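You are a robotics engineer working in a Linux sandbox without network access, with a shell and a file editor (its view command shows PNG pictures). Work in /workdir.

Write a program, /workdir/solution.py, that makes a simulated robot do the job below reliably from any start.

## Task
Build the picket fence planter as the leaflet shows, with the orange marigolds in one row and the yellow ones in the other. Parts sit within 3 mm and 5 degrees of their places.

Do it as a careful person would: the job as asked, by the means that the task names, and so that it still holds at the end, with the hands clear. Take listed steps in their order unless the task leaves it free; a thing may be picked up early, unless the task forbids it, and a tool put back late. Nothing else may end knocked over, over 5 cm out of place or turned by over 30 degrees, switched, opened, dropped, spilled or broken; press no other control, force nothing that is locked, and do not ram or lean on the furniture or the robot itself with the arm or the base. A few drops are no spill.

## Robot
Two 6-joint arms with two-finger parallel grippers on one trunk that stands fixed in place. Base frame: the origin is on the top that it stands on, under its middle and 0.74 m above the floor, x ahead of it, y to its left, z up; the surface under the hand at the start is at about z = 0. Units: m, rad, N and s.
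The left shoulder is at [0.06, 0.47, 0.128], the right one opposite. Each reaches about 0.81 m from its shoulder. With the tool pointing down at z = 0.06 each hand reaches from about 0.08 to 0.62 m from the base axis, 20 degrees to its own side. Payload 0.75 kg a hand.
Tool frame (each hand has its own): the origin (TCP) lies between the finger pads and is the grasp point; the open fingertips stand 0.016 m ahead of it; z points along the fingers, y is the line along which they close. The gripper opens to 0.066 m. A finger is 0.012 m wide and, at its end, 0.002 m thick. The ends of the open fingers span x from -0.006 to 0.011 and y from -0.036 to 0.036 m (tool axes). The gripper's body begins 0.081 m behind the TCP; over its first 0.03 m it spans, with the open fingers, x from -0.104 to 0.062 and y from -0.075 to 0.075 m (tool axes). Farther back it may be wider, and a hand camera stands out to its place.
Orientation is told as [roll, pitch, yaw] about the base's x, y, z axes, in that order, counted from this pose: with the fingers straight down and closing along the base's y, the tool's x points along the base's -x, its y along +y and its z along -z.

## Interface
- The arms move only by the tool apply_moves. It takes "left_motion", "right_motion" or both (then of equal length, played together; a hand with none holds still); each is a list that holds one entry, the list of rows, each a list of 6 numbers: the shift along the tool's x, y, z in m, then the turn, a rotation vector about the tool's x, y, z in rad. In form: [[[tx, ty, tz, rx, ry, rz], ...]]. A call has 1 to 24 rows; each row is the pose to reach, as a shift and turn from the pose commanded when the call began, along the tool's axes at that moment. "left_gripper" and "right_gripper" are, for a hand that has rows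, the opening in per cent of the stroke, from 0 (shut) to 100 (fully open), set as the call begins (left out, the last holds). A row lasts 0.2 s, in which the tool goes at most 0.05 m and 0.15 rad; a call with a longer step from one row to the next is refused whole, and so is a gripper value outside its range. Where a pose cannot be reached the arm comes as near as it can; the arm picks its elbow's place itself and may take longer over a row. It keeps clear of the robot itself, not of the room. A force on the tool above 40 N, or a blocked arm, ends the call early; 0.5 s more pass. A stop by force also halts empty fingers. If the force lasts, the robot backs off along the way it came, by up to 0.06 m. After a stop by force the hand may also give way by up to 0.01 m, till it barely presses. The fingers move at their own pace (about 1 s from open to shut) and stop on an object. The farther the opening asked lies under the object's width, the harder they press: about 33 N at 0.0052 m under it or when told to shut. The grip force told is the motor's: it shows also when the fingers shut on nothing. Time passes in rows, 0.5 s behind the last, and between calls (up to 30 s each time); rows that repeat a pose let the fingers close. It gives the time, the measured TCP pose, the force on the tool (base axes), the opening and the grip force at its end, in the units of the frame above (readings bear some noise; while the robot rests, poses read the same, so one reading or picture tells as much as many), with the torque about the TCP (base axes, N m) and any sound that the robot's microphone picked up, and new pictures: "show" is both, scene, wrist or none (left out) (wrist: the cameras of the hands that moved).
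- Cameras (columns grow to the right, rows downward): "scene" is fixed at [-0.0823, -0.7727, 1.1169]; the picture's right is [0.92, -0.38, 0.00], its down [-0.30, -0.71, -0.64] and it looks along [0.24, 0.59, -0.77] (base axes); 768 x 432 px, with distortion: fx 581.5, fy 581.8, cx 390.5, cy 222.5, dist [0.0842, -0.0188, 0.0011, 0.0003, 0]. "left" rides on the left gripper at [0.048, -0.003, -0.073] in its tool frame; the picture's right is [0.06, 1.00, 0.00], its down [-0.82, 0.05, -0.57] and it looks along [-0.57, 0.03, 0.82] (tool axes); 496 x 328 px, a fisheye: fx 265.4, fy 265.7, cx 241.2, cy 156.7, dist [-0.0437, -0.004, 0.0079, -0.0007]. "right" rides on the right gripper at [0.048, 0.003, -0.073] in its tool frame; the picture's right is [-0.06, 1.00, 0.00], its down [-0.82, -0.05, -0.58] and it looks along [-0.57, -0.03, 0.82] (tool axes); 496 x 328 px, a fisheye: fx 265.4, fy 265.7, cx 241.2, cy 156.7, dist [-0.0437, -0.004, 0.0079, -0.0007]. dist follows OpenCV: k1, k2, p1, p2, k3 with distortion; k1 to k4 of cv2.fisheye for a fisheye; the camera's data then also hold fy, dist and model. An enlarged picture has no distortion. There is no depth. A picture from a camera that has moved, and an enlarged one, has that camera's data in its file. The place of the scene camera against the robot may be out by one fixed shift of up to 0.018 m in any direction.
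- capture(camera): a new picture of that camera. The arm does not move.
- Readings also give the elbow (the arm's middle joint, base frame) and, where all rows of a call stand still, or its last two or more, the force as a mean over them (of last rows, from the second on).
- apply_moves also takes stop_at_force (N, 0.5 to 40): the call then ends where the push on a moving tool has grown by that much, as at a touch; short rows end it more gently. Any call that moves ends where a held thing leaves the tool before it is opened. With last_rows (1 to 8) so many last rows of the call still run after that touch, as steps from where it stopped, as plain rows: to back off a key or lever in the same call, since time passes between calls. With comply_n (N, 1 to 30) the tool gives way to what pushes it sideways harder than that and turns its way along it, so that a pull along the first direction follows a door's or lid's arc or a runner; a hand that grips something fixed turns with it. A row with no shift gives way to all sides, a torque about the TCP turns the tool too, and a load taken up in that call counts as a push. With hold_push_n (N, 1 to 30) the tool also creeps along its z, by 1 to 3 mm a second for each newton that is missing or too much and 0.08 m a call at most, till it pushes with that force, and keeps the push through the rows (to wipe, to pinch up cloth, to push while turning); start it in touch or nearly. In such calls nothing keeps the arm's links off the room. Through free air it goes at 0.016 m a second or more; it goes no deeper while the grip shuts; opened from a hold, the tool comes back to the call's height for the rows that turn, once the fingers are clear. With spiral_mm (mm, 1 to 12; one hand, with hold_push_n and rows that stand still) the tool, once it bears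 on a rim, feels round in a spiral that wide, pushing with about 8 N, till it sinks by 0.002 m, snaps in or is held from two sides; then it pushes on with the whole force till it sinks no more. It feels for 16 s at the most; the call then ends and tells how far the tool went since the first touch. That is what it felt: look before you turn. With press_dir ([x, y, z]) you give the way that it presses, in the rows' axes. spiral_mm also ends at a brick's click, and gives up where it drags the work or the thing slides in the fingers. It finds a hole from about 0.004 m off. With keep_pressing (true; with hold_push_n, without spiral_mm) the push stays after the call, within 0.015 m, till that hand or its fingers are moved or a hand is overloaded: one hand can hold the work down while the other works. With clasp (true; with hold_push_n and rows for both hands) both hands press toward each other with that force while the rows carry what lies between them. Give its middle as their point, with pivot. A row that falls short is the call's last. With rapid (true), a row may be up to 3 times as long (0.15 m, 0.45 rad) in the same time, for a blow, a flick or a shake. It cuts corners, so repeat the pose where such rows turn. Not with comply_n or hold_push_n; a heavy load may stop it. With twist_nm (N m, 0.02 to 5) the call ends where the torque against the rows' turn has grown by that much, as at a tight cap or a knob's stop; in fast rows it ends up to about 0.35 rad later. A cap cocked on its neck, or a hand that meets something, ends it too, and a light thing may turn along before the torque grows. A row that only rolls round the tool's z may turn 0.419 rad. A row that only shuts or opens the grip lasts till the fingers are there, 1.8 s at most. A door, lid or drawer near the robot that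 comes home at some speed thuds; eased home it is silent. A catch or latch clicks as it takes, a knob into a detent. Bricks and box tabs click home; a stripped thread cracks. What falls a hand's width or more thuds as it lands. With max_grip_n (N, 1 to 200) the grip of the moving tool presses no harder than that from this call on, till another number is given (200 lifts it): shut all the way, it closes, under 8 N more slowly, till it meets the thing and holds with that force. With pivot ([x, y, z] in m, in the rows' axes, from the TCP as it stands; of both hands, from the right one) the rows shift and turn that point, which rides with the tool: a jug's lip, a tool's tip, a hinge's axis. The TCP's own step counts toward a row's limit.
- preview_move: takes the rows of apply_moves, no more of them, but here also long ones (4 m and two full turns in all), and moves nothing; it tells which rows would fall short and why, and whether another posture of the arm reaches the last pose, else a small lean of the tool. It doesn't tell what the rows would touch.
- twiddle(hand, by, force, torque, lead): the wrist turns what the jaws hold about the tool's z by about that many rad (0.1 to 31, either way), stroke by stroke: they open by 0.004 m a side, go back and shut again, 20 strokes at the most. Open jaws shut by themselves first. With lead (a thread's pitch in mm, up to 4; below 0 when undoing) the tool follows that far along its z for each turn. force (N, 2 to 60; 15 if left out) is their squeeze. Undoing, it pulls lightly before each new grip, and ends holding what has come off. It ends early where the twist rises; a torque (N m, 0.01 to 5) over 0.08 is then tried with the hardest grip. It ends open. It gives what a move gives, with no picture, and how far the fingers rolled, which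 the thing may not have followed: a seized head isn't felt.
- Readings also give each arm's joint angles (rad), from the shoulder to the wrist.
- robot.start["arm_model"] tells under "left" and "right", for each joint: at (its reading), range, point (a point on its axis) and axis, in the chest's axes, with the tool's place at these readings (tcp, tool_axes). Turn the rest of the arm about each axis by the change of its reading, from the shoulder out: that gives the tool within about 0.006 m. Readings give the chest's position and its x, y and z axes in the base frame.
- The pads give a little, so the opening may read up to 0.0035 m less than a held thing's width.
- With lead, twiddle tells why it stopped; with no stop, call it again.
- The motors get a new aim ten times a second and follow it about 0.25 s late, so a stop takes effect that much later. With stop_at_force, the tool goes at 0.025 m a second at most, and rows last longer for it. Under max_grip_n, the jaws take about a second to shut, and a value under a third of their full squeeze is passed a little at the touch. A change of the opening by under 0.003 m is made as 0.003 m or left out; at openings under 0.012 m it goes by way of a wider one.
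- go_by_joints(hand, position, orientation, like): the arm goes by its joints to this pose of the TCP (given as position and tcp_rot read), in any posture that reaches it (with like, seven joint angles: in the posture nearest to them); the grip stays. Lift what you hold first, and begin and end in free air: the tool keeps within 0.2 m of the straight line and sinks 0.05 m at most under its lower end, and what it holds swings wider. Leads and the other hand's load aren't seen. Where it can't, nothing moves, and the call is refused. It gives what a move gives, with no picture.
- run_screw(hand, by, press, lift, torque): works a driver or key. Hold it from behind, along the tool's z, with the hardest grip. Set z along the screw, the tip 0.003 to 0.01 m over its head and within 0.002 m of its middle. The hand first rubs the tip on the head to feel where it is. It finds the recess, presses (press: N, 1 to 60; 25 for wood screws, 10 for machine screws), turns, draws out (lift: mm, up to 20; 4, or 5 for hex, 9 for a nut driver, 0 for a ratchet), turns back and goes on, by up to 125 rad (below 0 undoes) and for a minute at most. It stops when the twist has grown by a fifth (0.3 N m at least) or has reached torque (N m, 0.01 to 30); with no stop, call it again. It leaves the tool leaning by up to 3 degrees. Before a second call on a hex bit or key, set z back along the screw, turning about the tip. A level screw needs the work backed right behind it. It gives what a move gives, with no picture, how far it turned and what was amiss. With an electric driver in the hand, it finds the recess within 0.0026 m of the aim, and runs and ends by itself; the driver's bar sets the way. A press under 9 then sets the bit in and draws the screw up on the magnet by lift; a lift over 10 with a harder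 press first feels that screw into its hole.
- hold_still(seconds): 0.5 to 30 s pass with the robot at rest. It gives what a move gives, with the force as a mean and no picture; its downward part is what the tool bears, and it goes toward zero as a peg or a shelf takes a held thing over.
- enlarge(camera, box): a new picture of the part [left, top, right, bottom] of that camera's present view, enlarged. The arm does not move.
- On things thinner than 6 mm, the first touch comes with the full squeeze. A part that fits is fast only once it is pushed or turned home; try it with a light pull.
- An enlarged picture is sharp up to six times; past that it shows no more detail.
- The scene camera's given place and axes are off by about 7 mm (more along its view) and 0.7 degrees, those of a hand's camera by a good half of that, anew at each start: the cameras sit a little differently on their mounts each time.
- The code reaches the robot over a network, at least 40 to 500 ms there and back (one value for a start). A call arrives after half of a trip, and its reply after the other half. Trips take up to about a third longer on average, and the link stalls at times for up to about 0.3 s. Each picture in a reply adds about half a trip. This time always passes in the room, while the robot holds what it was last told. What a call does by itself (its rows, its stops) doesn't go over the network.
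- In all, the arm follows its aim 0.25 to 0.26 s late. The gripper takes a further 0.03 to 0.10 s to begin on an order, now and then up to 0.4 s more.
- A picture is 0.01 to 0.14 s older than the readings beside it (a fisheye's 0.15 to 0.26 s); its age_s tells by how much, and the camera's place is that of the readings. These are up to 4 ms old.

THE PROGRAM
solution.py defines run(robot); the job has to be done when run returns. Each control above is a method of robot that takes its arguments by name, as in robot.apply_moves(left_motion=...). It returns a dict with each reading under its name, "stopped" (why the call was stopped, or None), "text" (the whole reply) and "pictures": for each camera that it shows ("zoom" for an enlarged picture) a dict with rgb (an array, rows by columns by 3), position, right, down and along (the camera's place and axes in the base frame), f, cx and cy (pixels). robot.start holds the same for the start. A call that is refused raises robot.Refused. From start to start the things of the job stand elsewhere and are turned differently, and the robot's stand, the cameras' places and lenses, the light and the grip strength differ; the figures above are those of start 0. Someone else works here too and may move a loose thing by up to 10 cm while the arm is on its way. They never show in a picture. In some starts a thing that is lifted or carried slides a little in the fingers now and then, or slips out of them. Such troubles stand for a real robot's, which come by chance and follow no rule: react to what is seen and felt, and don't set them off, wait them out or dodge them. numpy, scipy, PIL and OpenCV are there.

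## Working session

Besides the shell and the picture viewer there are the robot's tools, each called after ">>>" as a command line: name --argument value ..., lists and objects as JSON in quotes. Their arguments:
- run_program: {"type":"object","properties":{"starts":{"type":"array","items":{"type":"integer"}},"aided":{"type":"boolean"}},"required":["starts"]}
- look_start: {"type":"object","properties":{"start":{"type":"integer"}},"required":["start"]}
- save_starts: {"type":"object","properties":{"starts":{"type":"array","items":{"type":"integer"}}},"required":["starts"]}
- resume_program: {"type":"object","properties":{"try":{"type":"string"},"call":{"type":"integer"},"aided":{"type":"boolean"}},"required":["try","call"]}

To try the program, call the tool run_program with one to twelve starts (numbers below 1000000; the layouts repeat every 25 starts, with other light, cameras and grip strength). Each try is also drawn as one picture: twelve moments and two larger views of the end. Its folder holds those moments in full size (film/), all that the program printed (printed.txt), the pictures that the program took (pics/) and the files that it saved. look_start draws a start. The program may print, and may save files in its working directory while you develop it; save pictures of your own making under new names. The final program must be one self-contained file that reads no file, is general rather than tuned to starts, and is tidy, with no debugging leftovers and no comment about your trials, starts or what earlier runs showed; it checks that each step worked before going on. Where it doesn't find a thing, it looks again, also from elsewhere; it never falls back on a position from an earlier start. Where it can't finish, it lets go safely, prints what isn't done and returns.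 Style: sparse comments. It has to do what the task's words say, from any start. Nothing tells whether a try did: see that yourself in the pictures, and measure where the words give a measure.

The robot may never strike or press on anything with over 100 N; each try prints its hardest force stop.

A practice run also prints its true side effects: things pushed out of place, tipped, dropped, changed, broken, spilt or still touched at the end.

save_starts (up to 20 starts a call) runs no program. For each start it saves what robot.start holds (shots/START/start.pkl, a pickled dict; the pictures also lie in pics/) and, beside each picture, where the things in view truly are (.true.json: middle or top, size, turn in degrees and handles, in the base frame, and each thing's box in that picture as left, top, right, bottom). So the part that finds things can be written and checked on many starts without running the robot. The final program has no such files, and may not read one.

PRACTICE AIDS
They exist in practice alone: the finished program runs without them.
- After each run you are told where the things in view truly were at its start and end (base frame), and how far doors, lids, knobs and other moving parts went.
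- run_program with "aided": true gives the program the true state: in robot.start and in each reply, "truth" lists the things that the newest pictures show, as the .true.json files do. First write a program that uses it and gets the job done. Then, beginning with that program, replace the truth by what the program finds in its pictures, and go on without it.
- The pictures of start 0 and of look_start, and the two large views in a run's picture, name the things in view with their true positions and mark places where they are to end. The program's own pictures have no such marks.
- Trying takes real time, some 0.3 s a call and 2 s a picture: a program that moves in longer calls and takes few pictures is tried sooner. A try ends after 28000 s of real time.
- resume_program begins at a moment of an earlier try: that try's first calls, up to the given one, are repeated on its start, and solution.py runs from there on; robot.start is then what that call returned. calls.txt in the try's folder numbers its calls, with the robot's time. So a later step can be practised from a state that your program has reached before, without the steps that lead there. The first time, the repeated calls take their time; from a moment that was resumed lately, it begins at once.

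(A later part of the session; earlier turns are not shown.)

View /workdir/pics/m.png

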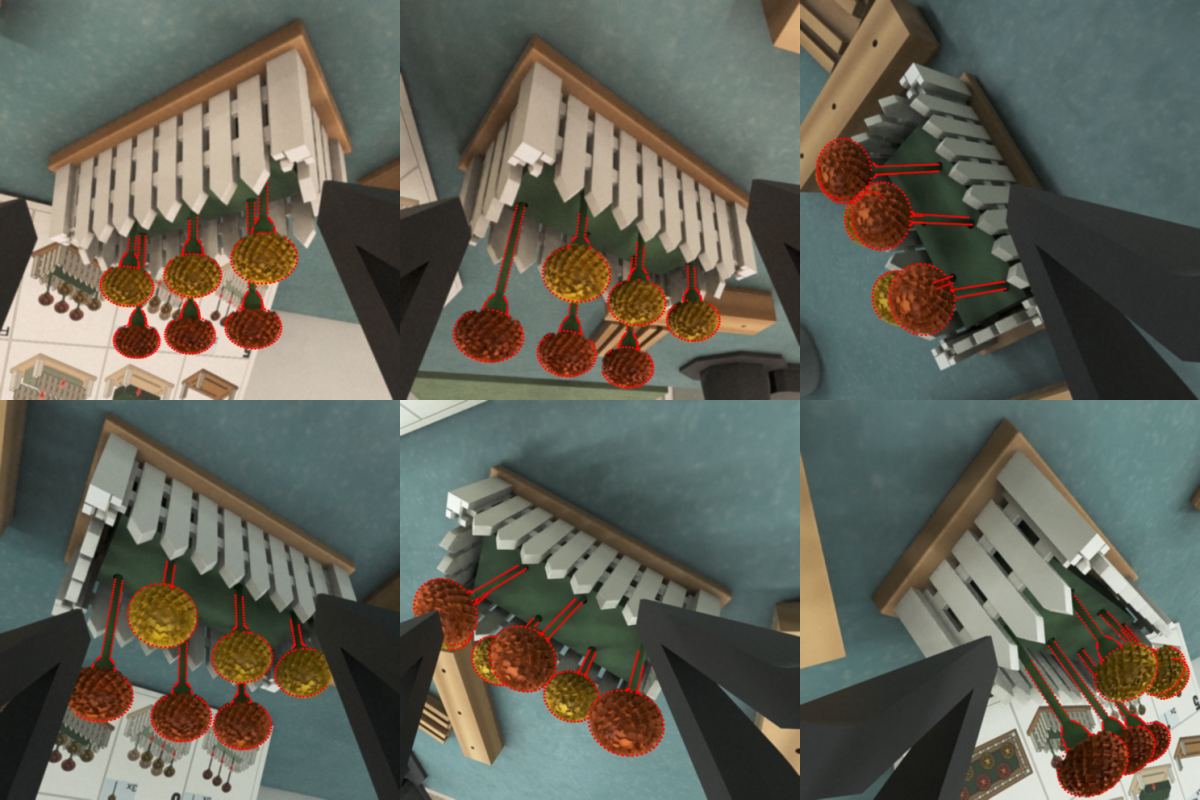

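```bash
cd /workdir && cat mk.sh && wc -l src/*.py && cat src/a_geom.py src/b_vision.py
```

```text
#!/bin/sh
# mk.sh final | mk.sh <mode>
cd /workdir
if [ "$1" = final ]; then cat src/*.py > solution.py; else (cat src/*.py dev/hooks.py; echo "MODE='$1'"; [ -n "$2" ] && cat $2) > solution.py; fi
python -c "import ast;ast.parse(open('/workdir/solution.py').read())" && wc -l solution.py
  164 src/a_geom.py
  267 src/b_vision.py
  171 src/c_parts.py
  163 src/d_arm.py
  303 src/e_scene.py
  122 src/f_motion.py
  188 src/g_plan.py
  453 src/h_job.py
 1831 total
"""Builds the picket fence planter with two arms, guided by the hand cameras."""
import itertools
from collections import namedtuple
from functools import cache, cached_property

import cv2
import numpy as np
from scipy import ndimage
from scipy.optimize import least_squares
from scipy.spatial import ConvexHull
from scipy.spatial.transform import Rotation

PI = np.pi
MM = 0.001
DEG = PI / 180
EX, EY, EZ = np.eye(3)
DOWN = np.diag([-1.0, 1.0, -1.0])
PIXEL_ORIGIN = 0.5
norm = np.linalg.norm
Fit = namedtuple("Fit", "pose info share count")
Sight = namedtuple("Sight", "view camera blockers")
rng = np.random.default_rng(0)


# ---------------------------------------------------------------- geometry

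def vec(*values):
    return np.array(values, float)


def unit(v):
    return v / (norm(v, axis=-1, keepdims=True) + 1e-12)


def cross(a, b):
    return a[..., [1, 2, 0]] * b[..., [2, 0, 1]] - a[..., [2, 0, 1]] * b[..., [1, 2, 0]]


def wrap(angle, period=2 * PI):
    return (angle + period / 2) % period - period / 2


def rot(v):
    return cv2.Rodrigues(np.array(v, float))[0]


def rotvec(R):
    return Rotation.from_matrix(R).as_rotvec()


def pose(p=(0, 0, 0), R=None):
    T = np.eye(4)
    T[:3, 3] = p
    if R is not None:
        T[:3, :3] = R
    return T


def flat(x, y, yaw, z=0.0):
    return pose((x, y, z), rot(EZ * yaw))


def yaw_of(T):
    return np.arctan2(T[1, 0], T[0, 0])


def heading(yaw):
    return vec(np.cos(yaw), np.sin(yaw), 0)


def circle(count):
    return np.array([heading(2 * PI * k / count) for k in range(count)])


def inv(T):
    return pose(-T[:3, :3].T @ T[:3, 3], T[:3, :3].T)


def place(T, points):
    return np.asarray(points) @ T[:3, :3].T + T[:3, 3]


def twist(x):
    return pose(x[:3], rot(x[3:6]))


def untwist(T):
    return np.r_[T[:3, 3], rotvec(T[:3, :3])]


def adjoint(T):
    """Takes a small motion told in the axes of T to the axes that T is told in."""
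    A = np.kron(np.eye(2), T[:3, :3])
    A[:3, 3:] = cross(T[:3, 3], T[:3, :3].T).T
    return A


def shifted(T, by):
    return pose(T[:3, 3] + by, T[:3, :3])


def blend(A, B, s):
    return A @ twist(untwist(inv(A) @ B) * s)


def swing(a, b):
    """The least rotation that takes direction a to direction b."""
    axis = cross(a, b)
    return rot(unit(axis) * np.arctan2(norm(axis), a @ b))


def frame(z, x):
    z = unit(z)
    y = unit(cross(z, x))
    return np.column_stack([cross(y, z), y, z])


class Chain:
    """Waist, shoulder, elbow and a spherical wrist."""
    JOINTS = [0, 1, 3, 4, 5, 6]

    def __init__(self, model, chest):
        points = np.array(model["point"]) + chest
        mirror = model["axis"][0][2]
        self.limits = np.array(model["range"])[self.JOINTS]
        self.shoulder = points[1]
        upper = points[3] - points[1]
        self.upper = norm(upper)
        self.fore = norm(points[5] - points[3])
        self.hand = norm(np.array(model["tcp"]) + chest - points[5])
        self.crook = np.arctan2(upper @ heading(mirror * model["at"][0]), upper[2]) - model["at"][1]

    def links(self, q):
        out = heading(q[0])
        a, b = q[1] + self.crook, q[1] + q[2]
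        elbow = self.shoulder + self.upper * (out * np.sin(a) + EZ * np.cos(a))
        wrist = elbow + self.fore * (out * np.sin(b) + EZ * np.cos(b))
        R = rot(EZ * q[0]) @ rot(EY * b) @ rot(EZ * q[3]) @ rot(EY * q[4]) @ rot(EZ * q[5])
        return elbow, wrist, pose(wrist + self.hand * R[:, 2], R)

    def overhang(self, q):
        return self.upper * np.sin(q[1] + self.crook) + self.fore * np.sin(q[1] + q[2])

    def forward(self, q):
        return self.links(q)[2]

    def jacobian(self, q):
        elbow, wrist, T = self.links(q)
        side, fore = heading(q[0] + PI / 2), unit(wrist - elbow)
        axes = np.array([EZ, side, side, fore, rot(fore * q[3]) @ side, T[:3, 2]])
        levers = T[:3, 3] - np.array([self.shoulder, self.shoulder, elbow, wrist, wrist, wrist])
        return np.vstack([cross(axes, levers).T, axes.T])

    def inverse(self, T):
        """Joint angles with the wrist bent forward; out of reach, the arm is straight."""
        w = T[:3, 3] - self.hand * T[:3, 2] - self.shoulder
        cosine = np.clip((w @ w - self.upper ** 2 - self.fore ** 2) / (2 * self.upper * self.fore), -1, 1)
        bend = np.arccos(cosine)
        a = np.arctan2(np.hypot(w[0], w[1]), w[2])
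        a -= np.arctan2(self.fore * np.sin(bend), self.upper + self.fore * cosine)
        waist = np.arctan2(w[1], w[0])
        M = (rot(EZ * waist) @ rot(EY * (a + bend))).T @ T[:3, :3]
        return vec(waist, a - self.crook, bend + self.crook, np.arctan2(M[1, 2], M[0, 2]),
                   np.arccos(np.clip(M[2, 2], -1, 1)), np.arctan2(M[2, 1], -M[2, 0]))


# ---------------------------------------------------------------- shapes

class Shape:
    """A union of convex solids, given by their corners in millimetres."""

    def __init__(self, solids, holes=()):
        self.solids = [np.array(s, float) * MM for s in solids]
        self.holes = holes
        self.corners = np.vstack(self.solids)
        self.low, self.high = self.corners.min(axis=0), self.corners.max(axis=0)
        self.feet = self.corners[self.corners[:, 2] < self.low[2] + MM]
        self.middle = (self.low + self.high) / 2
        self.faces = []
        for corners in self.solids:
            planes = ConvexHull(corners).equations
            self.faces.append(planes[np.unique(np.round(planes, 5) + 0.0, axis=0, return_index=True)[1]])
        most = max(map(len, self.faces))
        self.planes = np.array([np.vstack([f] + [f[:1]] * (most - len(f))) for f in self.faces])

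    def segments(self):
        for corners, planes in zip(self.solids, self.faces):
            on = np.abs(corners @ planes[:, :3].T + planes[:, 3]) < 1e-7
            for i, j in itertools.combinations(range(len(corners)), 2):
                if (on[i] & on[j]).sum() >= 2:
                    yield corners[i], corners[j]

    @cache
    def skin(self, step):
        points = [self.corners]
        for corners in self.solids:
            for triangle in corners[ConvexHull(corners).simplices]:
                n = 1 + int(1.5 * np.ptp(triangle, axis=0).max() / step)
                points.append(np.array([(i, j, n - i - j) for i in range(n + 1) for j in range(n + 1 - i)]) @ triangle / n)
        points = np.vstack(points)
        return points[np.unique(np.rint(points / step) + 0.0, axis=0, return_index=True)[1]]

    @cached_property
    def edges(self):
        points, along = [], []
        for a, b in self.segments():
            if norm(b - a) > 2.8 * MM:
                n = np.clip(int(norm(b - a) / (4 * MM)), 2, 40)
                points += list(np.linspace(a, b, n + 2)[1:-1])
                along += [unit(b - a)] * n
        points, along = np.array(points), np.array(along)
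        u = unit(cross(along, vec(0.31, 0.57, 0.76)))
        buried = sum(self.distance(points + 1e-4 * (u * np.cos(a) + cross(along, u) * np.sin(a))) < 0
                     for a in np.arange(24) * PI / 12)
        real = (buried != 12) & (buried < 23)
        out = circle(14)
        return (np.vstack([points[real]] + [hole + HOLE_RADIUS * out for hole in self.holes]),
                np.vstack([along[real]] + [cross(EZ, out)] * len(self.holes)))

    def outline(self, eye):
        """Points on the edges seen from eye, their directions and how rough they are."""
        points, along = self.edges
        seen = ~self.hides(eye, points, -2e-5)
        return points[seen], along[seen], np.zeros(seen.sum())

    def likeness(self, view, line, inward, rough):
        return 1.0

    def distance(self, points):
        """A lower bound on the distance to the shape, negative inside."""
        return (self.planes[..., :3] @ points.T + self.planes[..., 3:]).max(axis=1).min(axis=0)

    def hides(self, eye, points, grow):
        at_eye = (self.planes[..., :3] @ eye + self.planes[..., 3] - grow)[..., None].astype(np.float32)
        rate = self.planes[..., :3].astype(np.float32) @ (points - eye).T.astype(np.float32) + 1e-12
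        meet = -at_eye / rate
        enter = np.where(rate < 0, meet, 0).max(axis=1)
        leave = np.where(rate > 0, meet, 1).min(axis=1)
        return np.any(np.maximum(enter, 0) < np.minimum(leave, 1), axis=0)


def slab(x, y, z):
    """Corners of a box or rectangle; a lone x or y is a half width."""
    spans = [(-v, v) if np.isscalar(v) else v for v in (x, y)]
    return np.array(list(itertools.product(*spans, np.atleast_1d(z))), float)


def stack(*layers):
    return np.vstack([slab(*layer) for layer in layers])


def mirrored(solids, x=(1, -1), y=(1, -1)):
    return [s * (i, j, 1) for s in solids for i in x for j in y]


def turned(profile):
    return np.vstack([r * circle(8) + z * EZ for z, r in profile])


# ---------------------------------------------------------------- pictures

COLOURS = {
    "table": lambda red, blue, light: (abs(red) < 0.09) & (abs(blue) < 0.08),
    "green": lambda red, blue, light: (red < 0.0) & (blue < -0.15) & (light > 0.2),
    "wood": lambda red, blue, light: (abs(red - 0.46) < 0.14) & (abs(blue + 0.36) < 0.21) & (light > 0.35),
    "white": lambda red, blue, light: (abs(red - 0.22) < 0.09) & (abs(blue + 0.04) < 0.1) & (light > 0.7),
    "yellow": lambda red, blue, light: (abs(red - 0.42) < 0.2) & (blue < -0.7) & (light > 0.25),
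    "orange": lambda red, blue, light: (red > 0.66) & (blue < -0.3) & (light > 0.25),
}


class View:
    """One picture with its lens; points are given in the camera's frame."""

    def __init__(self, picture, cast=(0, 0)):
        rgb = picture["rgb"]
        self.size = vec(rgb.shape[1], rgb.shape[0])
        self.f = picture["f"]
        self.scale = vec(self.f, picture.get("fy", self.f))
        self.centre = vec(picture["cx"], picture["cy"]) - PIXEL_ORIGIN
        self.fisheye = picture.get("model") == "fisheye"
        self.dist = picture["dist"] if self.fisheye else np.zeros(4)
        axes = np.column_stack([picture["right"], picture["down"], picture["along"]])
        self.told = pose(picture["position"], rot(rotvec(axes)))
        self.smooth = cv2.GaussianBlur(rgb.astype(np.float32), (0, 0), 0.8)
        self.cast, self.masks = cast, {}

    def bend(self, a):
        k, s = self.dist, a * a
        return 1 + s * (k[0] + s * (k[1] + s * (k[2] + s * k[3])))

    def project(self, P):
        off = norm(P[..., :2], axis=-1, keepdims=True) + 1e-12
        depth = np.maximum(P[..., 2:], 1e-4)
        a = np.arctan2(off, depth) if self.fisheye else off / depth
        return P[..., :2] / off * a * self.bend(a) * self.scale + self.centre

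    def rays(self, pixels):
        u = (np.asarray(pixels, float) - self.centre) / self.scale
        a = off = norm(u, axis=-1, keepdims=True) + 1e-12
        for _ in range(5):
            a = off / self.bend(a)
        if not self.fisheye:
            a = np.arctan(a)
        return np.concatenate([u / off * np.sin(a), np.cos(a)], axis=-1)

    def inside(self, pixels, margin=3):
        return np.all((pixels >= margin) & (pixels <= self.size - 1 - margin), axis=-1)

    @cached_property
    def chroma(self):
        """Red and blue against green, and the brightness, all counted from the table's."""
        red, green, blue = cv2.split(np.log(self.smooth + 3))
        red, blue, light = red - green - self.cast[0], blue - green - self.cast[1], self.smooth.max(axis=2)
        table = (np.abs(red) < 0.06) & (np.abs(blue) < 0.06)
        return red, blue, light / (np.median(light[table]) if table.mean() > 0.03 else 100)

    def mask(self, colour):
        if colour not in self.masks:
            self.masks[colour] = COLOURS[colour](*self.chroma).astype(np.float32)
        return self.masks[colour]

    def table_colour(self):
        """The table is less red than the grey fingers, which fill the foot of the picture."""
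        hue, level = np.dstack(self.chroma[:2]), self.smooth[..., 1]
        foot = np.arange(len(level))[:, None] > 0.6 * len(level)
        grey = np.median(hue[foot & (level > 8) & (level < np.percentile(level[foot[:, 0]], 40))], axis=0)
        return np.median(hue[~foot & (np.abs(hue - grey - (-0.22, 0.04)).max(axis=2) < 0.12)], axis=0)

    def blobs(self, colour, thinnest):
        mask = cv2.morphologyEx(self.mask(colour).astype(np.uint8), cv2.MORPH_OPEN, np.ones((thinnest, thinnest)))
        return [c[:, 0] for c in cv2.findContours(mask, cv2.RETR_EXTERNAL, cv2.CHAIN_APPROX_NONE)[0]]


def sample(image, pixels):
    """Values at an (n, m, 2) array of pixel places."""
    return cv2.remap(image, pixels.astype(np.float32), None, cv2.INTER_LINEAR, borderMode=cv2.BORDER_REPLICATE)


def in_sight(sight, points):
    """Which points lie in the picture with no blocker, given as (shape, pose, margin), in front."""
    seen = sight.view.inside(sight.view.project(place(inv(sight.camera), points)), 4)
    for shape, at, grow in sight.blockers:
        if seen.any():
            back = inv(at)
            seen[seen] = ~shape.hides(place(back, sight.camera[:3, 3]), place(back, points[seen]), grow)
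    return seen


def edge_frames(sight, shape, T):
    """For each edge point in sight: its pixel, its normal and how it moves with the pose."""
    view, local = sight.view, inv(sight.camera) @ T
    points, along, rough = shape.outline(inv(local)[:3, 3])
    P, D = place(local, points), along @ local[:3, :3].T
    keep = in_sight(sight, place(T, points)) & (norm(cross(unit(P), D), axis=1) > 0.25)
    points, P, D = points[keep], P[keep], D[keep]
    across = unit(cross(P, D))
    pixels = view.project(P)
    normal = unit(view.project(P + 1e-5 * D) - pixels)[:, ::-1] * (1, -1)
    gain = np.sum((view.project(P + 1e-5 * across) - pixels) * normal, axis=1) / 1e-5
    across = across @ local[:3, :3]
    return pixels, normal, rough[keep], gain[:, None] * np.hstack([across, cross(points, across)])


def edge_peaks(shape, view, pixels, normal, rough, reach):
    """Offsets and strengths of the contrast peaks across each edge point."""
    steps = np.arange(-reach - 2, reach + 3)
    line = pixels[:, None] + steps[None, :, None] * normal[:, None]
    side = (normal[:, ::-1] * (1, -1))[:, None]
    profile = sum(sample(view.smooth, line + k * side) for k in (-1.5, 0, 1.5)) / 3
    level = profile[:, 2:-2].mean(axis=2) + 40
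    slope = norm(profile[:, 2:] - profile[:, :-2], axis=2)
    a, b, c = slope[:, :-2], slope[:, 1:-1], slope[:, 2:]
    slant = norm(sample(view.smooth, line + side) - sample(view.smooth, line - side), axis=2)[:, 2:-2]
    offset = steps[2:-2] + np.clip(0.5 * (a - c) / np.minimum(a - 2 * b + c, -1e-6), -0.5, 0.5)
    strength = np.clip(((b - slant) / level - 0.02) / 0.08, 0, 1) * ((b >= a) & (b > c))
    return offset, strength * shape.likeness(view, line[:, 2:-2], normal[:, None], rough[:, None])


def measure_edges(sights, shape, T, reach):
    frames = [(s.view, *edge_frames(s, shape, T)) for s in sights]
    frames = [f for f in frames if len(f[1])]
    if sum(len(f[1]) for f in frames) < 12:
        return None
    rough, J = np.concatenate([f[3] for f in frames]), np.vstack([f[4] for f in frames])
    gain = norm(J[:, :3], axis=1)
    peaks = [edge_peaks(shape, *f[:4], int(np.clip(np.percentile(gain, 90) * reach, 4, 90))) for f in frames]
    return J, gain, rough, np.vstack([p[0] for p in peaks]), np.vstack([p[1] for p in peaks])


def search_edges(sights, shape, T, spread, reach):
    """A coarse match among random poses around T."""
    measured = measure_edges(sights, shape, T, reach)
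    if measured is None:
        return T
    J, gain, _, _, strength = (m[::1 + len(measured[0]) // 400] for m in measured)
    middle, rows = strength.shape[1] // 2 + 1, np.arange(len(J))[:, None]
    tries = rng.normal(size=(3000, 6)) @ spread.T * rng.uniform(0.2, 1.3, (3000, 1))
    for width in np.geomspace(max(reach / 7, 0.5 * MM), 0.5 * MM, 6):
        size = max(1.0, width * np.median(gain))
        tent = -np.abs(np.arange(-int(2 * size), int(2 * size) + 1))[None] / (2 * size + 1)
        near = np.pad(ndimage.grey_dilation(strength, structure=tent), ((0, 0), (1, 1)))
        score = near[rows, np.clip(np.rint(J @ tries.T).astype(int) + middle, 0, 2 * middle)].sum(axis=0)
        best = tries[np.argsort(-score)[:40]]
        metric = J.T @ J / (len(J) * size ** 2) + 9 * np.linalg.inv(spread @ spread.T)
        steps = rng.normal(size=(1200, 6)) @ np.linalg.cholesky(np.linalg.inv(metric)).T
        tries = np.vstack([best, np.repeat(best, 30, axis=0) + 0.6 * steps])
    return T @ twist(best[0])


def fit_edges(sights, shape, guess, spread, reach=6 * MM, pivot=pose()):
    """Refines a pose; returns it, its information and the share of its edges that were found."""
    spread = adjoint(pivot) * np.repeat(spread, 6 // len(spread))
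    stiff = np.linalg.inv(spread @ spread.T)
    T = search_edges(sights, shape, guess, spread, reach) if reach else guess
    for coarse in (1.2 * MM, 0.7 * MM):
        measured = measure_edges(sights, shape, T, 3 * MM)
        if measured is None:
            return Fit(guess, np.zeros((6, 6)), 0.0, 0)
        J, gain, rough, offset, strength = measured
        drift, x, rows = untwist(inv(guess) @ T), np.zeros(6), np.arange(len(J))
        for fine in np.geomspace(coarse, coarse / 2, 5):
            width = np.maximum((fine + rough) * gain, 0.6 + 0.4 * fine / MM)
            vote = strength * np.exp(-0.5 * ((offset - (J @ x)[:, None]) / width[:, None]) ** 2)
            best = vote.argmax(axis=1)
            found = vote[rows, best]
            weight = found / np.maximum(width, 1.0) ** 2
            info = J.T @ (J * weight[:, None])
            x = np.linalg.solve(info + stiff, J.T @ (weight * offset[rows, best]) - stiff @ drift)
        T = T @ twist(x)
    return Fit(T, info, found.mean(), len(found))
```

```bash
cd /workdir && cat src/c_parts.py src/d_arm.py
```

```text
# ---------------------------------------------------------------- the kit and the hands

HOLE_RADIUS = 3 * MM
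PLATE, POST, BLOCK_TOP, FINGERTIP = 12 * MM, 70 * MM, 36 * MM, 16 * MM
STROKE = 66 * MM
HOLES = [side * vec(x, 17.5, 0) * MM + BLOCK_TOP * EZ for side in (1, -1) for x in (62.5, 12.5, -37.5)]
Grip = namedtuple("Grip", "pose width loose opening cost force", defaults=(200,))
Kind = namedtuple("Kind", "name shape hull patches grips turns rest", defaults=((), (), (), pose()))
HALF_TURNS = [flat(0, 0, 0), flat(0, 0, PI)]


class Stalk(Shape):
    """A flower, turned about z, with the tip of its stem at the origin."""
    STEM = 2.45
    CALYX = [(-39, STEM), (-33.5, 5.8), (-25.5, 7.2)]
    HEAD = [(-25.5, 7.2), (-23.7, 13.8), (-19, 17), (-14, 18.2), (-9, 17), (-5, 14), (-1.8, 9.3), (0, 3)]
    BALL = vec(18.2, 18.2, 13.5) * MM

    def __init__(self, colour, length):
        stem = np.array([(0, 0.7), (4, self.STEM), (length + self.CALYX[0][0], self.STEM)])
        parts = [stem, np.add(self.CALYX, (length, 0)), np.add(self.HEAD, (length, 0))]
        super().__init__([turned(part) for part in parts])
        self.colour, self.neck, self.heart = colour, stem[-1, 0] * MM, (length - 13.5) * MM
        rings = []
        for part, step, rough in zip(parts, (2.5, 1.5), (0, 0.2)):
            for a, b in zip(part, part[1:]):
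                slope = np.arctan2(*(b - a)[::-1])
                rings += [(*p * MM, slope, rough * MM, side) for side in (1, -1)
                          for p in np.linspace(a, b, 3 + int(norm(b - a) / step))[1:-1]]
        self.rings = np.array(rings)

    def outline(self, eye):
        z, r, slope, rough, side = self.rings.T[..., None]
        cosine = (r + np.tan(slope) * (eye[2] - z)) / (np.hypot(*eye[:2]) + 1e-9)
        a = np.arctan2(eye[1], eye[0]) + side * np.arccos(np.clip(cosine, -1, 1))
        out = np.hstack([np.cos(a), np.sin(a), 0 * a])
        far = (eye - self.heart * EZ) / self.BALL
        rim = circle(48) @ frame(far, vec(0.31, 0.57, 0.76)).T
        points = np.vstack([out * r + z * EZ, self.heart * EZ + unit(rim + far / (far @ far)) * self.BALL])
        along = np.vstack([side * (out * np.sin(slope) + np.cos(slope) * EZ), unit(cross(far, rim) * self.BALL)])
        seen = np.append(np.abs(cosine) < 1, [True] * len(rim)) & ~self.hides(eye, points, -0.3 * MM)
        return points[seen], along[seen], np.append(rough, [0.7 * MM] * len(rim))[seen]

    def likeness(self, view, line, inward, rough):
        """How well the colours on both sides of an edge suit the flower."""
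        petals = view.mask(self.colour)
        head = sample(petals, line + 2 * inward) * (1 - 0.85 * sample(petals, line - 4 * inward))
        return np.where(rough > 0.5 * MM, head, 0.4 + 0.6 * sample(view.mask("green"), line + 2 * inward))


class Fingertips(Shape):
    """The edges of the fingertips that the hand's own camera sees against the table."""
    LINES = [((-5, 0, 16), (5, 0, 16)), ((-5, 0, 16), (-19.5, 4.1, -24)), ((5, 2, 16), (10.9, 15.4, -14))]

    def __init__(self, gap):
        ends = np.vstack(mirrored([np.array(self.LINES) * MM + (gap / 2 - 0.1 * MM) * EY], x=(1,)))
        self.points = np.vstack([np.linspace(a, b, 16)[1:-1] for a, b in ends])
        self.along = np.repeat(unit(ends[:, 1] - ends[:, 0]), 14, axis=0)

    def outline(self, eye):
        return self.points, self.along, np.zeros(len(self.points))


def finger_solids(gap_mm):
    middle = ((-24, 15.5), (5, 25), -35)
    finger = [stack((5, (0, 2), 16), middle), stack(middle, ((-31, 25), (6, 28), -48), ((-24, 19), (6, 28), -78))]
    return mirrored([solid + gap_mm / 2 * EY for solid in finger], x=(1,))


PALM = [slab((-25, 20), 76, (-106, -77)), slab((18, 60), 13, (-103, -72)), slab((-43, 27), 31, (-225, -95)),
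        slab((-120, -40), 25, (-150, -100))]
FOREARM = Shape([slab(33, 38, (-35, 320))])
UPPER_ARM = Shape([slab(55, 50, (0, 330))])
ARM_FOOT = Shape([slab((-130, 105), 105, (0, 25)), slab((-130, 65), 65, (0, 165))])
POLE = Shape([turned([(0, 52), (55, 52)]), stack((32, 32, 55), ((-260, 0), 45, 620))])


@cache
def fingers_shape(gap_mm):
    return Shape(finger_solids(gap_mm))


@cache
def hand_shape(gap_mm):
    return Shape(finger_solids(gap_mm) + PALM)


@cache
def hand_skin(gap_mm):
    """Points on the hand, with the extra berth that each is given."""
    solids = finger_solids(gap_mm)
    skins = [Shape(part).skin(step * MM) for part, step in ((solids[:2], 3.5), (solids[2:], 8), (PALM, 13))]
    return np.vstack(skins), np.repeat(vec(0, 2, 5) * MM, [len(skin) for skin in skins])


def top_grips(spots, gaps):
    """Grips across an upright part, with the fingertips at (x, z) and the hand leaning along it."""
    return [Grip(pose(vec(x, 0, z) * MM, rot(EY * lean * DEG) @ DOWN) @ roll @ pose(-FINGERTIP * EZ),
                 *vec(*gaps) * MM, abs(x) / 60 + (lean / 60) ** 2)
            for x, z in spots for lean in range(-60, 61, 15) for roll in HALF_TURNS]


def flower_kind(colour, length):
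    shape = Stalk(colour, length)

    def grip(at, lean, roll, gaps, cost, *force):
        T = pose(at * EZ, rot(EY * (90 + lean) * DEG)) @ roll @ pose((6 * MM - FINGERTIP) * EZ)
        return Grip(T, *vec(*gaps) * MM, cost + (lean / 50) ** 2, *force)

    grips = [grip(shape.neck - below * MM, lean, roll, (4.5, 20, 18), below / 60)
             for below in (7, 13, 20, 30, 44) for lean in (-35, -20, -7, 7, 20, 35) for roll in HALF_TURNS]
    head = Shape([shape.solids[-1] / MM])
    grips = [g for g in grips if head.distance(place(g.pose, hand_skin(4)[0])).min() > 1.5 * MM]
    grips += [grip(shape.heart, lean, roll, (30, 44, 50), 1.0, 15) for lean in (-35, -15, 7, 30, 55) for roll in HALF_TURNS]
    tilt = np.arcsin(16 * MM / shape.heart)
    rest = pose(2 * MM * EZ, rot(EY * (PI / 2 - tilt)))
    return Kind(colour + " marigold", shape, shape, (), grips, [flat(0, 0, k * PI / 12) for k in range(24)],
                shifted(rest, -shape.neck * EX))


def panel_kind(name, pickets, half):
    xs = (np.arange(pickets) - (pickets - 1) / 2) * 18.7
    span = xs[-1] + 7
    picket = np.vstack([slab(7, 3.45, (0, 60)), [(0, 3.45, 70), (0, -3.45, 70)]])
    shape = Shape([picket + x * EX for x in xs] + mirrored([slab((half - 8, half), 2, (0, 52))], y=(1,))
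                  + [slab(half - 8, 2, z) for z in ((10, 18), (35, 43))])
    hull = Shape([stack((span, 3.5, (0, 60)), (span - 7, 3.5, 70)), slab(half, 2, (0, 52))])
    patches = [("white", [slab(span, 4, z)]) for z in (35, 55)]
    spots = [(x, z) for x in xs if abs(x) < 50 for z in (44, 52)]
    return Kind(name + " panel", shape, hull, patches, top_grips(spots, (6.9, 15, 20)), HALF_TURNS)


def holder_kind(name, half):
    ridges = mirrored([slab(half, y, (8, 20)) for y in ((12, 23.4), (32.5, 44))], x=(1,))
    shape = Shape([slab(half, 44, (0, 8))] + ridges)
    return Kind(name + " panel holder", shape, shape, [("wood", [slab(half, 44, 16)])])


def base_kind():
    def column(x, y, inset_x, inset_y):
        return stack((x, y, (12, 67)), (np.add(x, inset_x), np.add(y, inset_y), 70)) + (87, 42, 0)

    low, high, none = (1.4, 0), (0, -1.4), (0, 0)
    post = [column((-3.2, 8), (-3.2, 8), low, low), column((-8, -3.2), (2.55, 8), none, low),
            column((2.55, 8), (-8, -3.2), low, none), column((-8, -2.55), (-8, -2.55), high, high)]
    ribs = (mirrored([stack((60, (28.6, 31.6), (12, 13)), (60, (30, 31.6), 15))], x=(1,))
            + mirrored([stack(((75.6, 78.6), 20, (12, 13)), ((77, 78.6), 20, 15))], y=(1,)))
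    plate = [slab(99.6, 54.6, (0, 12))]
    return Kind("base", Shape(plate + mirrored(post) + ribs), Shape(plate + mirrored([slab((79, 95), (34, 50), (12, 70))])),
                [("wood", [slab(100, 55, 12)]), ("white", mirrored([slab((79, 95), (34, 50), 62)]))])


def box_kind(name, colour, x, y, z, holes=(), grips=()):
    shape = Shape([slab(x, y, (0, z))], holes)
    return Kind(name, shape, shape, [(colour, [slab(x, y, z)])], grips, HALF_TURNS)


BASE = base_kind()
BLOCK = box_kind("stem block", "green", 75, 28, 36, HOLES, top_grips([(x, 15) for x in range(-45, 46, 15)], (56, 64, 66)))
STAND = box_kind("flower stand", "wood", 100, 25, 40)
CARTON = box_kind("carton", "wood", 100, 70, 110)
LONG, SHORT = panel_kind("long", 8, 83.5), panel_kind("short", 3, 38.5)
LONG_HOLDER, SHORT_HOLDER = holder_kind("long", 78.5), holder_kind("short", 33.5)
ORANGE, YELLOW = flower_kind("orange", 140), flower_kind("yellow", 110)
FENCE = Shape([slab(91, 46, (12, 82))])
BLOOMS = Shape([slab(81, 36, (95, 152))])
EASEL = Shape([stack((210, 97, 0), (210, (37, 39), 265))])
LEAFLET = Kind("leaflet", EASEL, EASEL, [("white", [slab(210, (-97, 0), 0)]), ("table", [slab(210, (-120, -100), 0)])]
               + [("table", [slab(x, (-97, -20), 0)]) for x in ((215, 240), (-240, -215))])


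# ---------------------------------------------------------------- arms

class Trouble(Exception):
    """A step did not go as planned."""


class Arm:
    """One arm. Its readings are taken to true poses by a mounting, joint offsets and a camera mount."""
    SPREAD = np.r_[[8 * MM] * 3, [0.012] * 3, [0.012] * 3, [0.06] * 3, [6 * MM] * 3, [0.02] * 3]
    TRIM = vec(0, -6, 8, 0, -14, 0) * 1e-3
    STIFFNESS = vec(90, 140)
    EAGER = vec(0.3, 5, 2.5, 0.3, 0.3, 0.3)

    def __init__(self, call, start, name):
        self.call, self.name = call, name
        self.side = 1 if name == "left" else -1
        self.chain = Chain(start["arm_model"][name], np.round(start["chest position"], 3))
        self.load = self.grip = self.haven = None
        self.read(start)
        self.command = pose(self.reading[:3, 3], DOWN)
        self.trim, self.adrift = self.TRIM, False
        self.friction = np.array([(1.5, 18, 9, 1.5, 2.5, 1.5), (1.5, 11, 7, 1.5, 2.5, 1.5)]) * 1e-3
        view = View(start["pictures"][name])
        self.cast, self.lens = view.table_colour(), view
        self.told_mount = inv(self.reading) @ view.told
        self.eye = shifted(self.told_mount, -2.6 * MM * EX)
        self.calibrate(np.zeros(18))

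    def read(self, reply):
        turn = Rotation.from_euler("xyz", reply[self.name + "_tcp_rot"]).as_matrix()
        self.reading = pose(reply[self.name + "_position"], turn @ DOWN)
        self.gap, self.joints = reply[self.name + "_finger_gap"], list(reply[self.name + "_joint angles"])
        self.q = self.chain.inverse(self.reading)
        elbow, wrist, _ = self.chain.links(self.q)
        torques = cross(np.array(reply[self.name + "_wrist_force"]), wrist - [self.chain.shoulder, elbow])
        self.windup = np.r_[0, torques @ heading(self.q[0] + PI / 2) / self.STIFFNESS, 0, 0, 0]

    def calibrate(self, errors):
        self.errors, self.offsets = errors, errors[6:12]
        self.stand = pose(self.chain.shoulder) @ twist(errors[:6]) @ pose(-self.chain.shoulder)
        self.mount = self.told_mount @ twist(errors[12:])
        self.to_tool = self.mount @ inv(self.eye)
        self.undo = inv(self.stand), inv(self.to_tool)

    def tool(self, q):
        return self.stand @ self.chain.forward(q + self.offsets) @ self.to_tool

    @property
    def pose(self):
        return self.tool(self.q)

    def limbs(self, q):
        """Poses of the foot, the upper arm, the forearm and the tool."""
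        elbow, wrist, flange = self.chain.links(q + self.offsets)
        shoulder, across = self.chain.shoulder, heading(q[0] + PI / 2)
        limbs = [flat(*shoulder[:2], 0), pose(shoulder, frame(elbow - shoulder, across)),
                 pose(elbow, frame(wrist - elbow, across)), flange @ self.to_tool]
        return [self.stand @ limb for limb in limbs]

    def bodies(self):
        return list(zip((ARM_FOOT, UPPER_ARM, FOREARM, hand_shape(round(self.gap / MM))), self.limbs(self.q)))

    def ease(self, q):
        """How far a posture is from the joint limits and from the singular ones."""
        low, high = self.chain.limits.T
        return min((q - low).min(), (high - q).min(), q[2] - self.chain.crook - 0.3, q[4] - 0.22,
                   5 * (self.chain.overhang(q) - 0.08))

    def solve(self, T, ease=0.06):
        q = self.chain.inverse(self.undo[0] @ T @ self.undo[1]) - self.offsets
        return q if self.ease(q) > ease else None

    def play(self, postures, **options):
        poses = [self.chain.forward(q) for q in postures]
        for first in range(0, len(poses), 24):
            batch = poses[first:first + 24]
            rows = [untwist(inv(self.command) @ T).tolist() for T in batch]
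            reply = self.call("apply_moves", **{self.name + "_motion": [rows]}, **options)
            self.command = batch[-1]
            if reply["stopped"] or "out of reach" in reply["text"]:
                self.command, self.adrift = self.reading, True
                raise Trouble(f"the {self.name} arm stopped: {reply['stopped'] or 'out of reach'}")

    def follow(self, corners, pace=1.0, rest=0):
        postures = [self.chain.inverse(self.command)]
        for corner in corners:
            count, longest = 1, 1
            while longest >= 1:
                count = int(np.ceil(count * longest))
                line = np.linspace(postures[-1], corner, count + 1)
                poses = [self.chain.forward(q) for q in line]
                steps = np.array([untwist(inv(a) @ b) for a, b in zip(poses, poses[1:])])
                longest = max(norm(steps[:, :3], axis=1).max() / 0.045, norm(steps[:, 3:], axis=1).max() / 0.14,
                              np.abs(line[1] - line[0]).max() / 0.2) / pace
            postures += list(line[1:])
        self.play(postures[1:] + postures[-1:] * rest)

    def travel(self, route):
        self.trim, self.haven = self.TRIM, None
        self.follow([q + self.trim for q in route], pace=0.75 if self.load else 1.0, rest=1)
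        self.haven = self.pose

    def realign(self):
        """After a stop the commanded pose is not known; a move to a stated pose sets it again."""
        angles = Rotation.from_matrix(self.command[:3, :3] @ DOWN).as_euler("xyz")
        reply = self.call("go_by_joints", hand=self.name, position=self.command[:3, 3].tolist(),
                          orientation=angles.tolist(), like=self.joints)
        self.adrift = bool(reply["stopped"])

    def steer(self, T, free=True):
        """A short move that leans against the joints' friction, which it learns in free air."""
        goal, before = self.solve(T, ease=0.0), self.q
        if goal is None:
            raise Trouble(f"the {self.name} arm cannot reach on")
        aim = goal + self.trim + np.clip((goal - before) * self.EAGER, -self.friction[0], self.friction[1])
        self.follow([aim], 0.3, int(norm(T[:3, 3] - self.pose[:3, 3]) > 8 * MM))
        self.trim = np.clip(self.trim + 0.5 * (aim - self.q - self.windup - self.trim), -0.06, 0.06)
        for joint in (1, 2) * free:
            way = np.sign(goal[joint] - before[joint])
            excess = np.clip(way * self.windup[joint], 0.003, 0.03) - self.friction[int(way > 0), joint]
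            if excess > 0 or way * (self.q - before)[joint] > 0.005:
                self.friction[int(way > 0), joint] += 0.25 * excess

    def miss(self, T, points):
        return place(self.pose, points) - place(T, points)

    def settle(self, T, points=(FINGERTIP * EZ,), within=1.0 * MM, tries=6, free=True):
        for _ in range(tries):
            if norm(self.miss(T, points) * (1, 1, 0.4), axis=1).max() < within:
                break
            self.steer(T, free)

    def glide(self, T, step=12 * MM, start=None, free=True):
        start = self.pose if start is None else start
        count = int(np.ceil(norm(T[:3, 3] - start[:3, 3]) / step))
        for k in range(count):
            self.steer(blend(start, T, (k + 1) / count), free)

    def withdraw(self, T):
        self.haven = T
        self.glide(T, free=False)

    def relax(self):
        self.follow([self.q + self.trim])

    def jaws(self, opening, force=200):
        options = {self.name + "_gripper": float(np.clip(100 * opening / STROKE, 0, 100)), "max_grip_n": force}
        self.play([self.chain.inverse(self.command)] * (1 if opening else 3), **options)

    def holds(self, grip):
        return 0.7 * grip.width - 2.2 * MM < self.gap < 1.2 * grip.width + 2 * MM

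    def picture(self, points=None):
        """The whole view, or the part of it that holds the points."""
        if points is not None:
            pixels = self.lens.project(place(inv(self.pose @ self.eye), points))
            half = np.clip(np.ptp(pixels, axis=0).max() / 2 + 14, 45, self.lens.size[1] / 2)
            middle = np.clip((pixels.min(axis=0) + pixels.max(axis=0)) / 2, half, self.lens.size - half)
            box = [int(v) for v in (*(middle - half), *(middle + half))]
            return View(self.call("enlarge", camera=self.name, box=box)["pictures"]["zoom"], self.cast)
        return View(self.call("capture", camera=self.name)["pictures"][self.name], self.cast)
```

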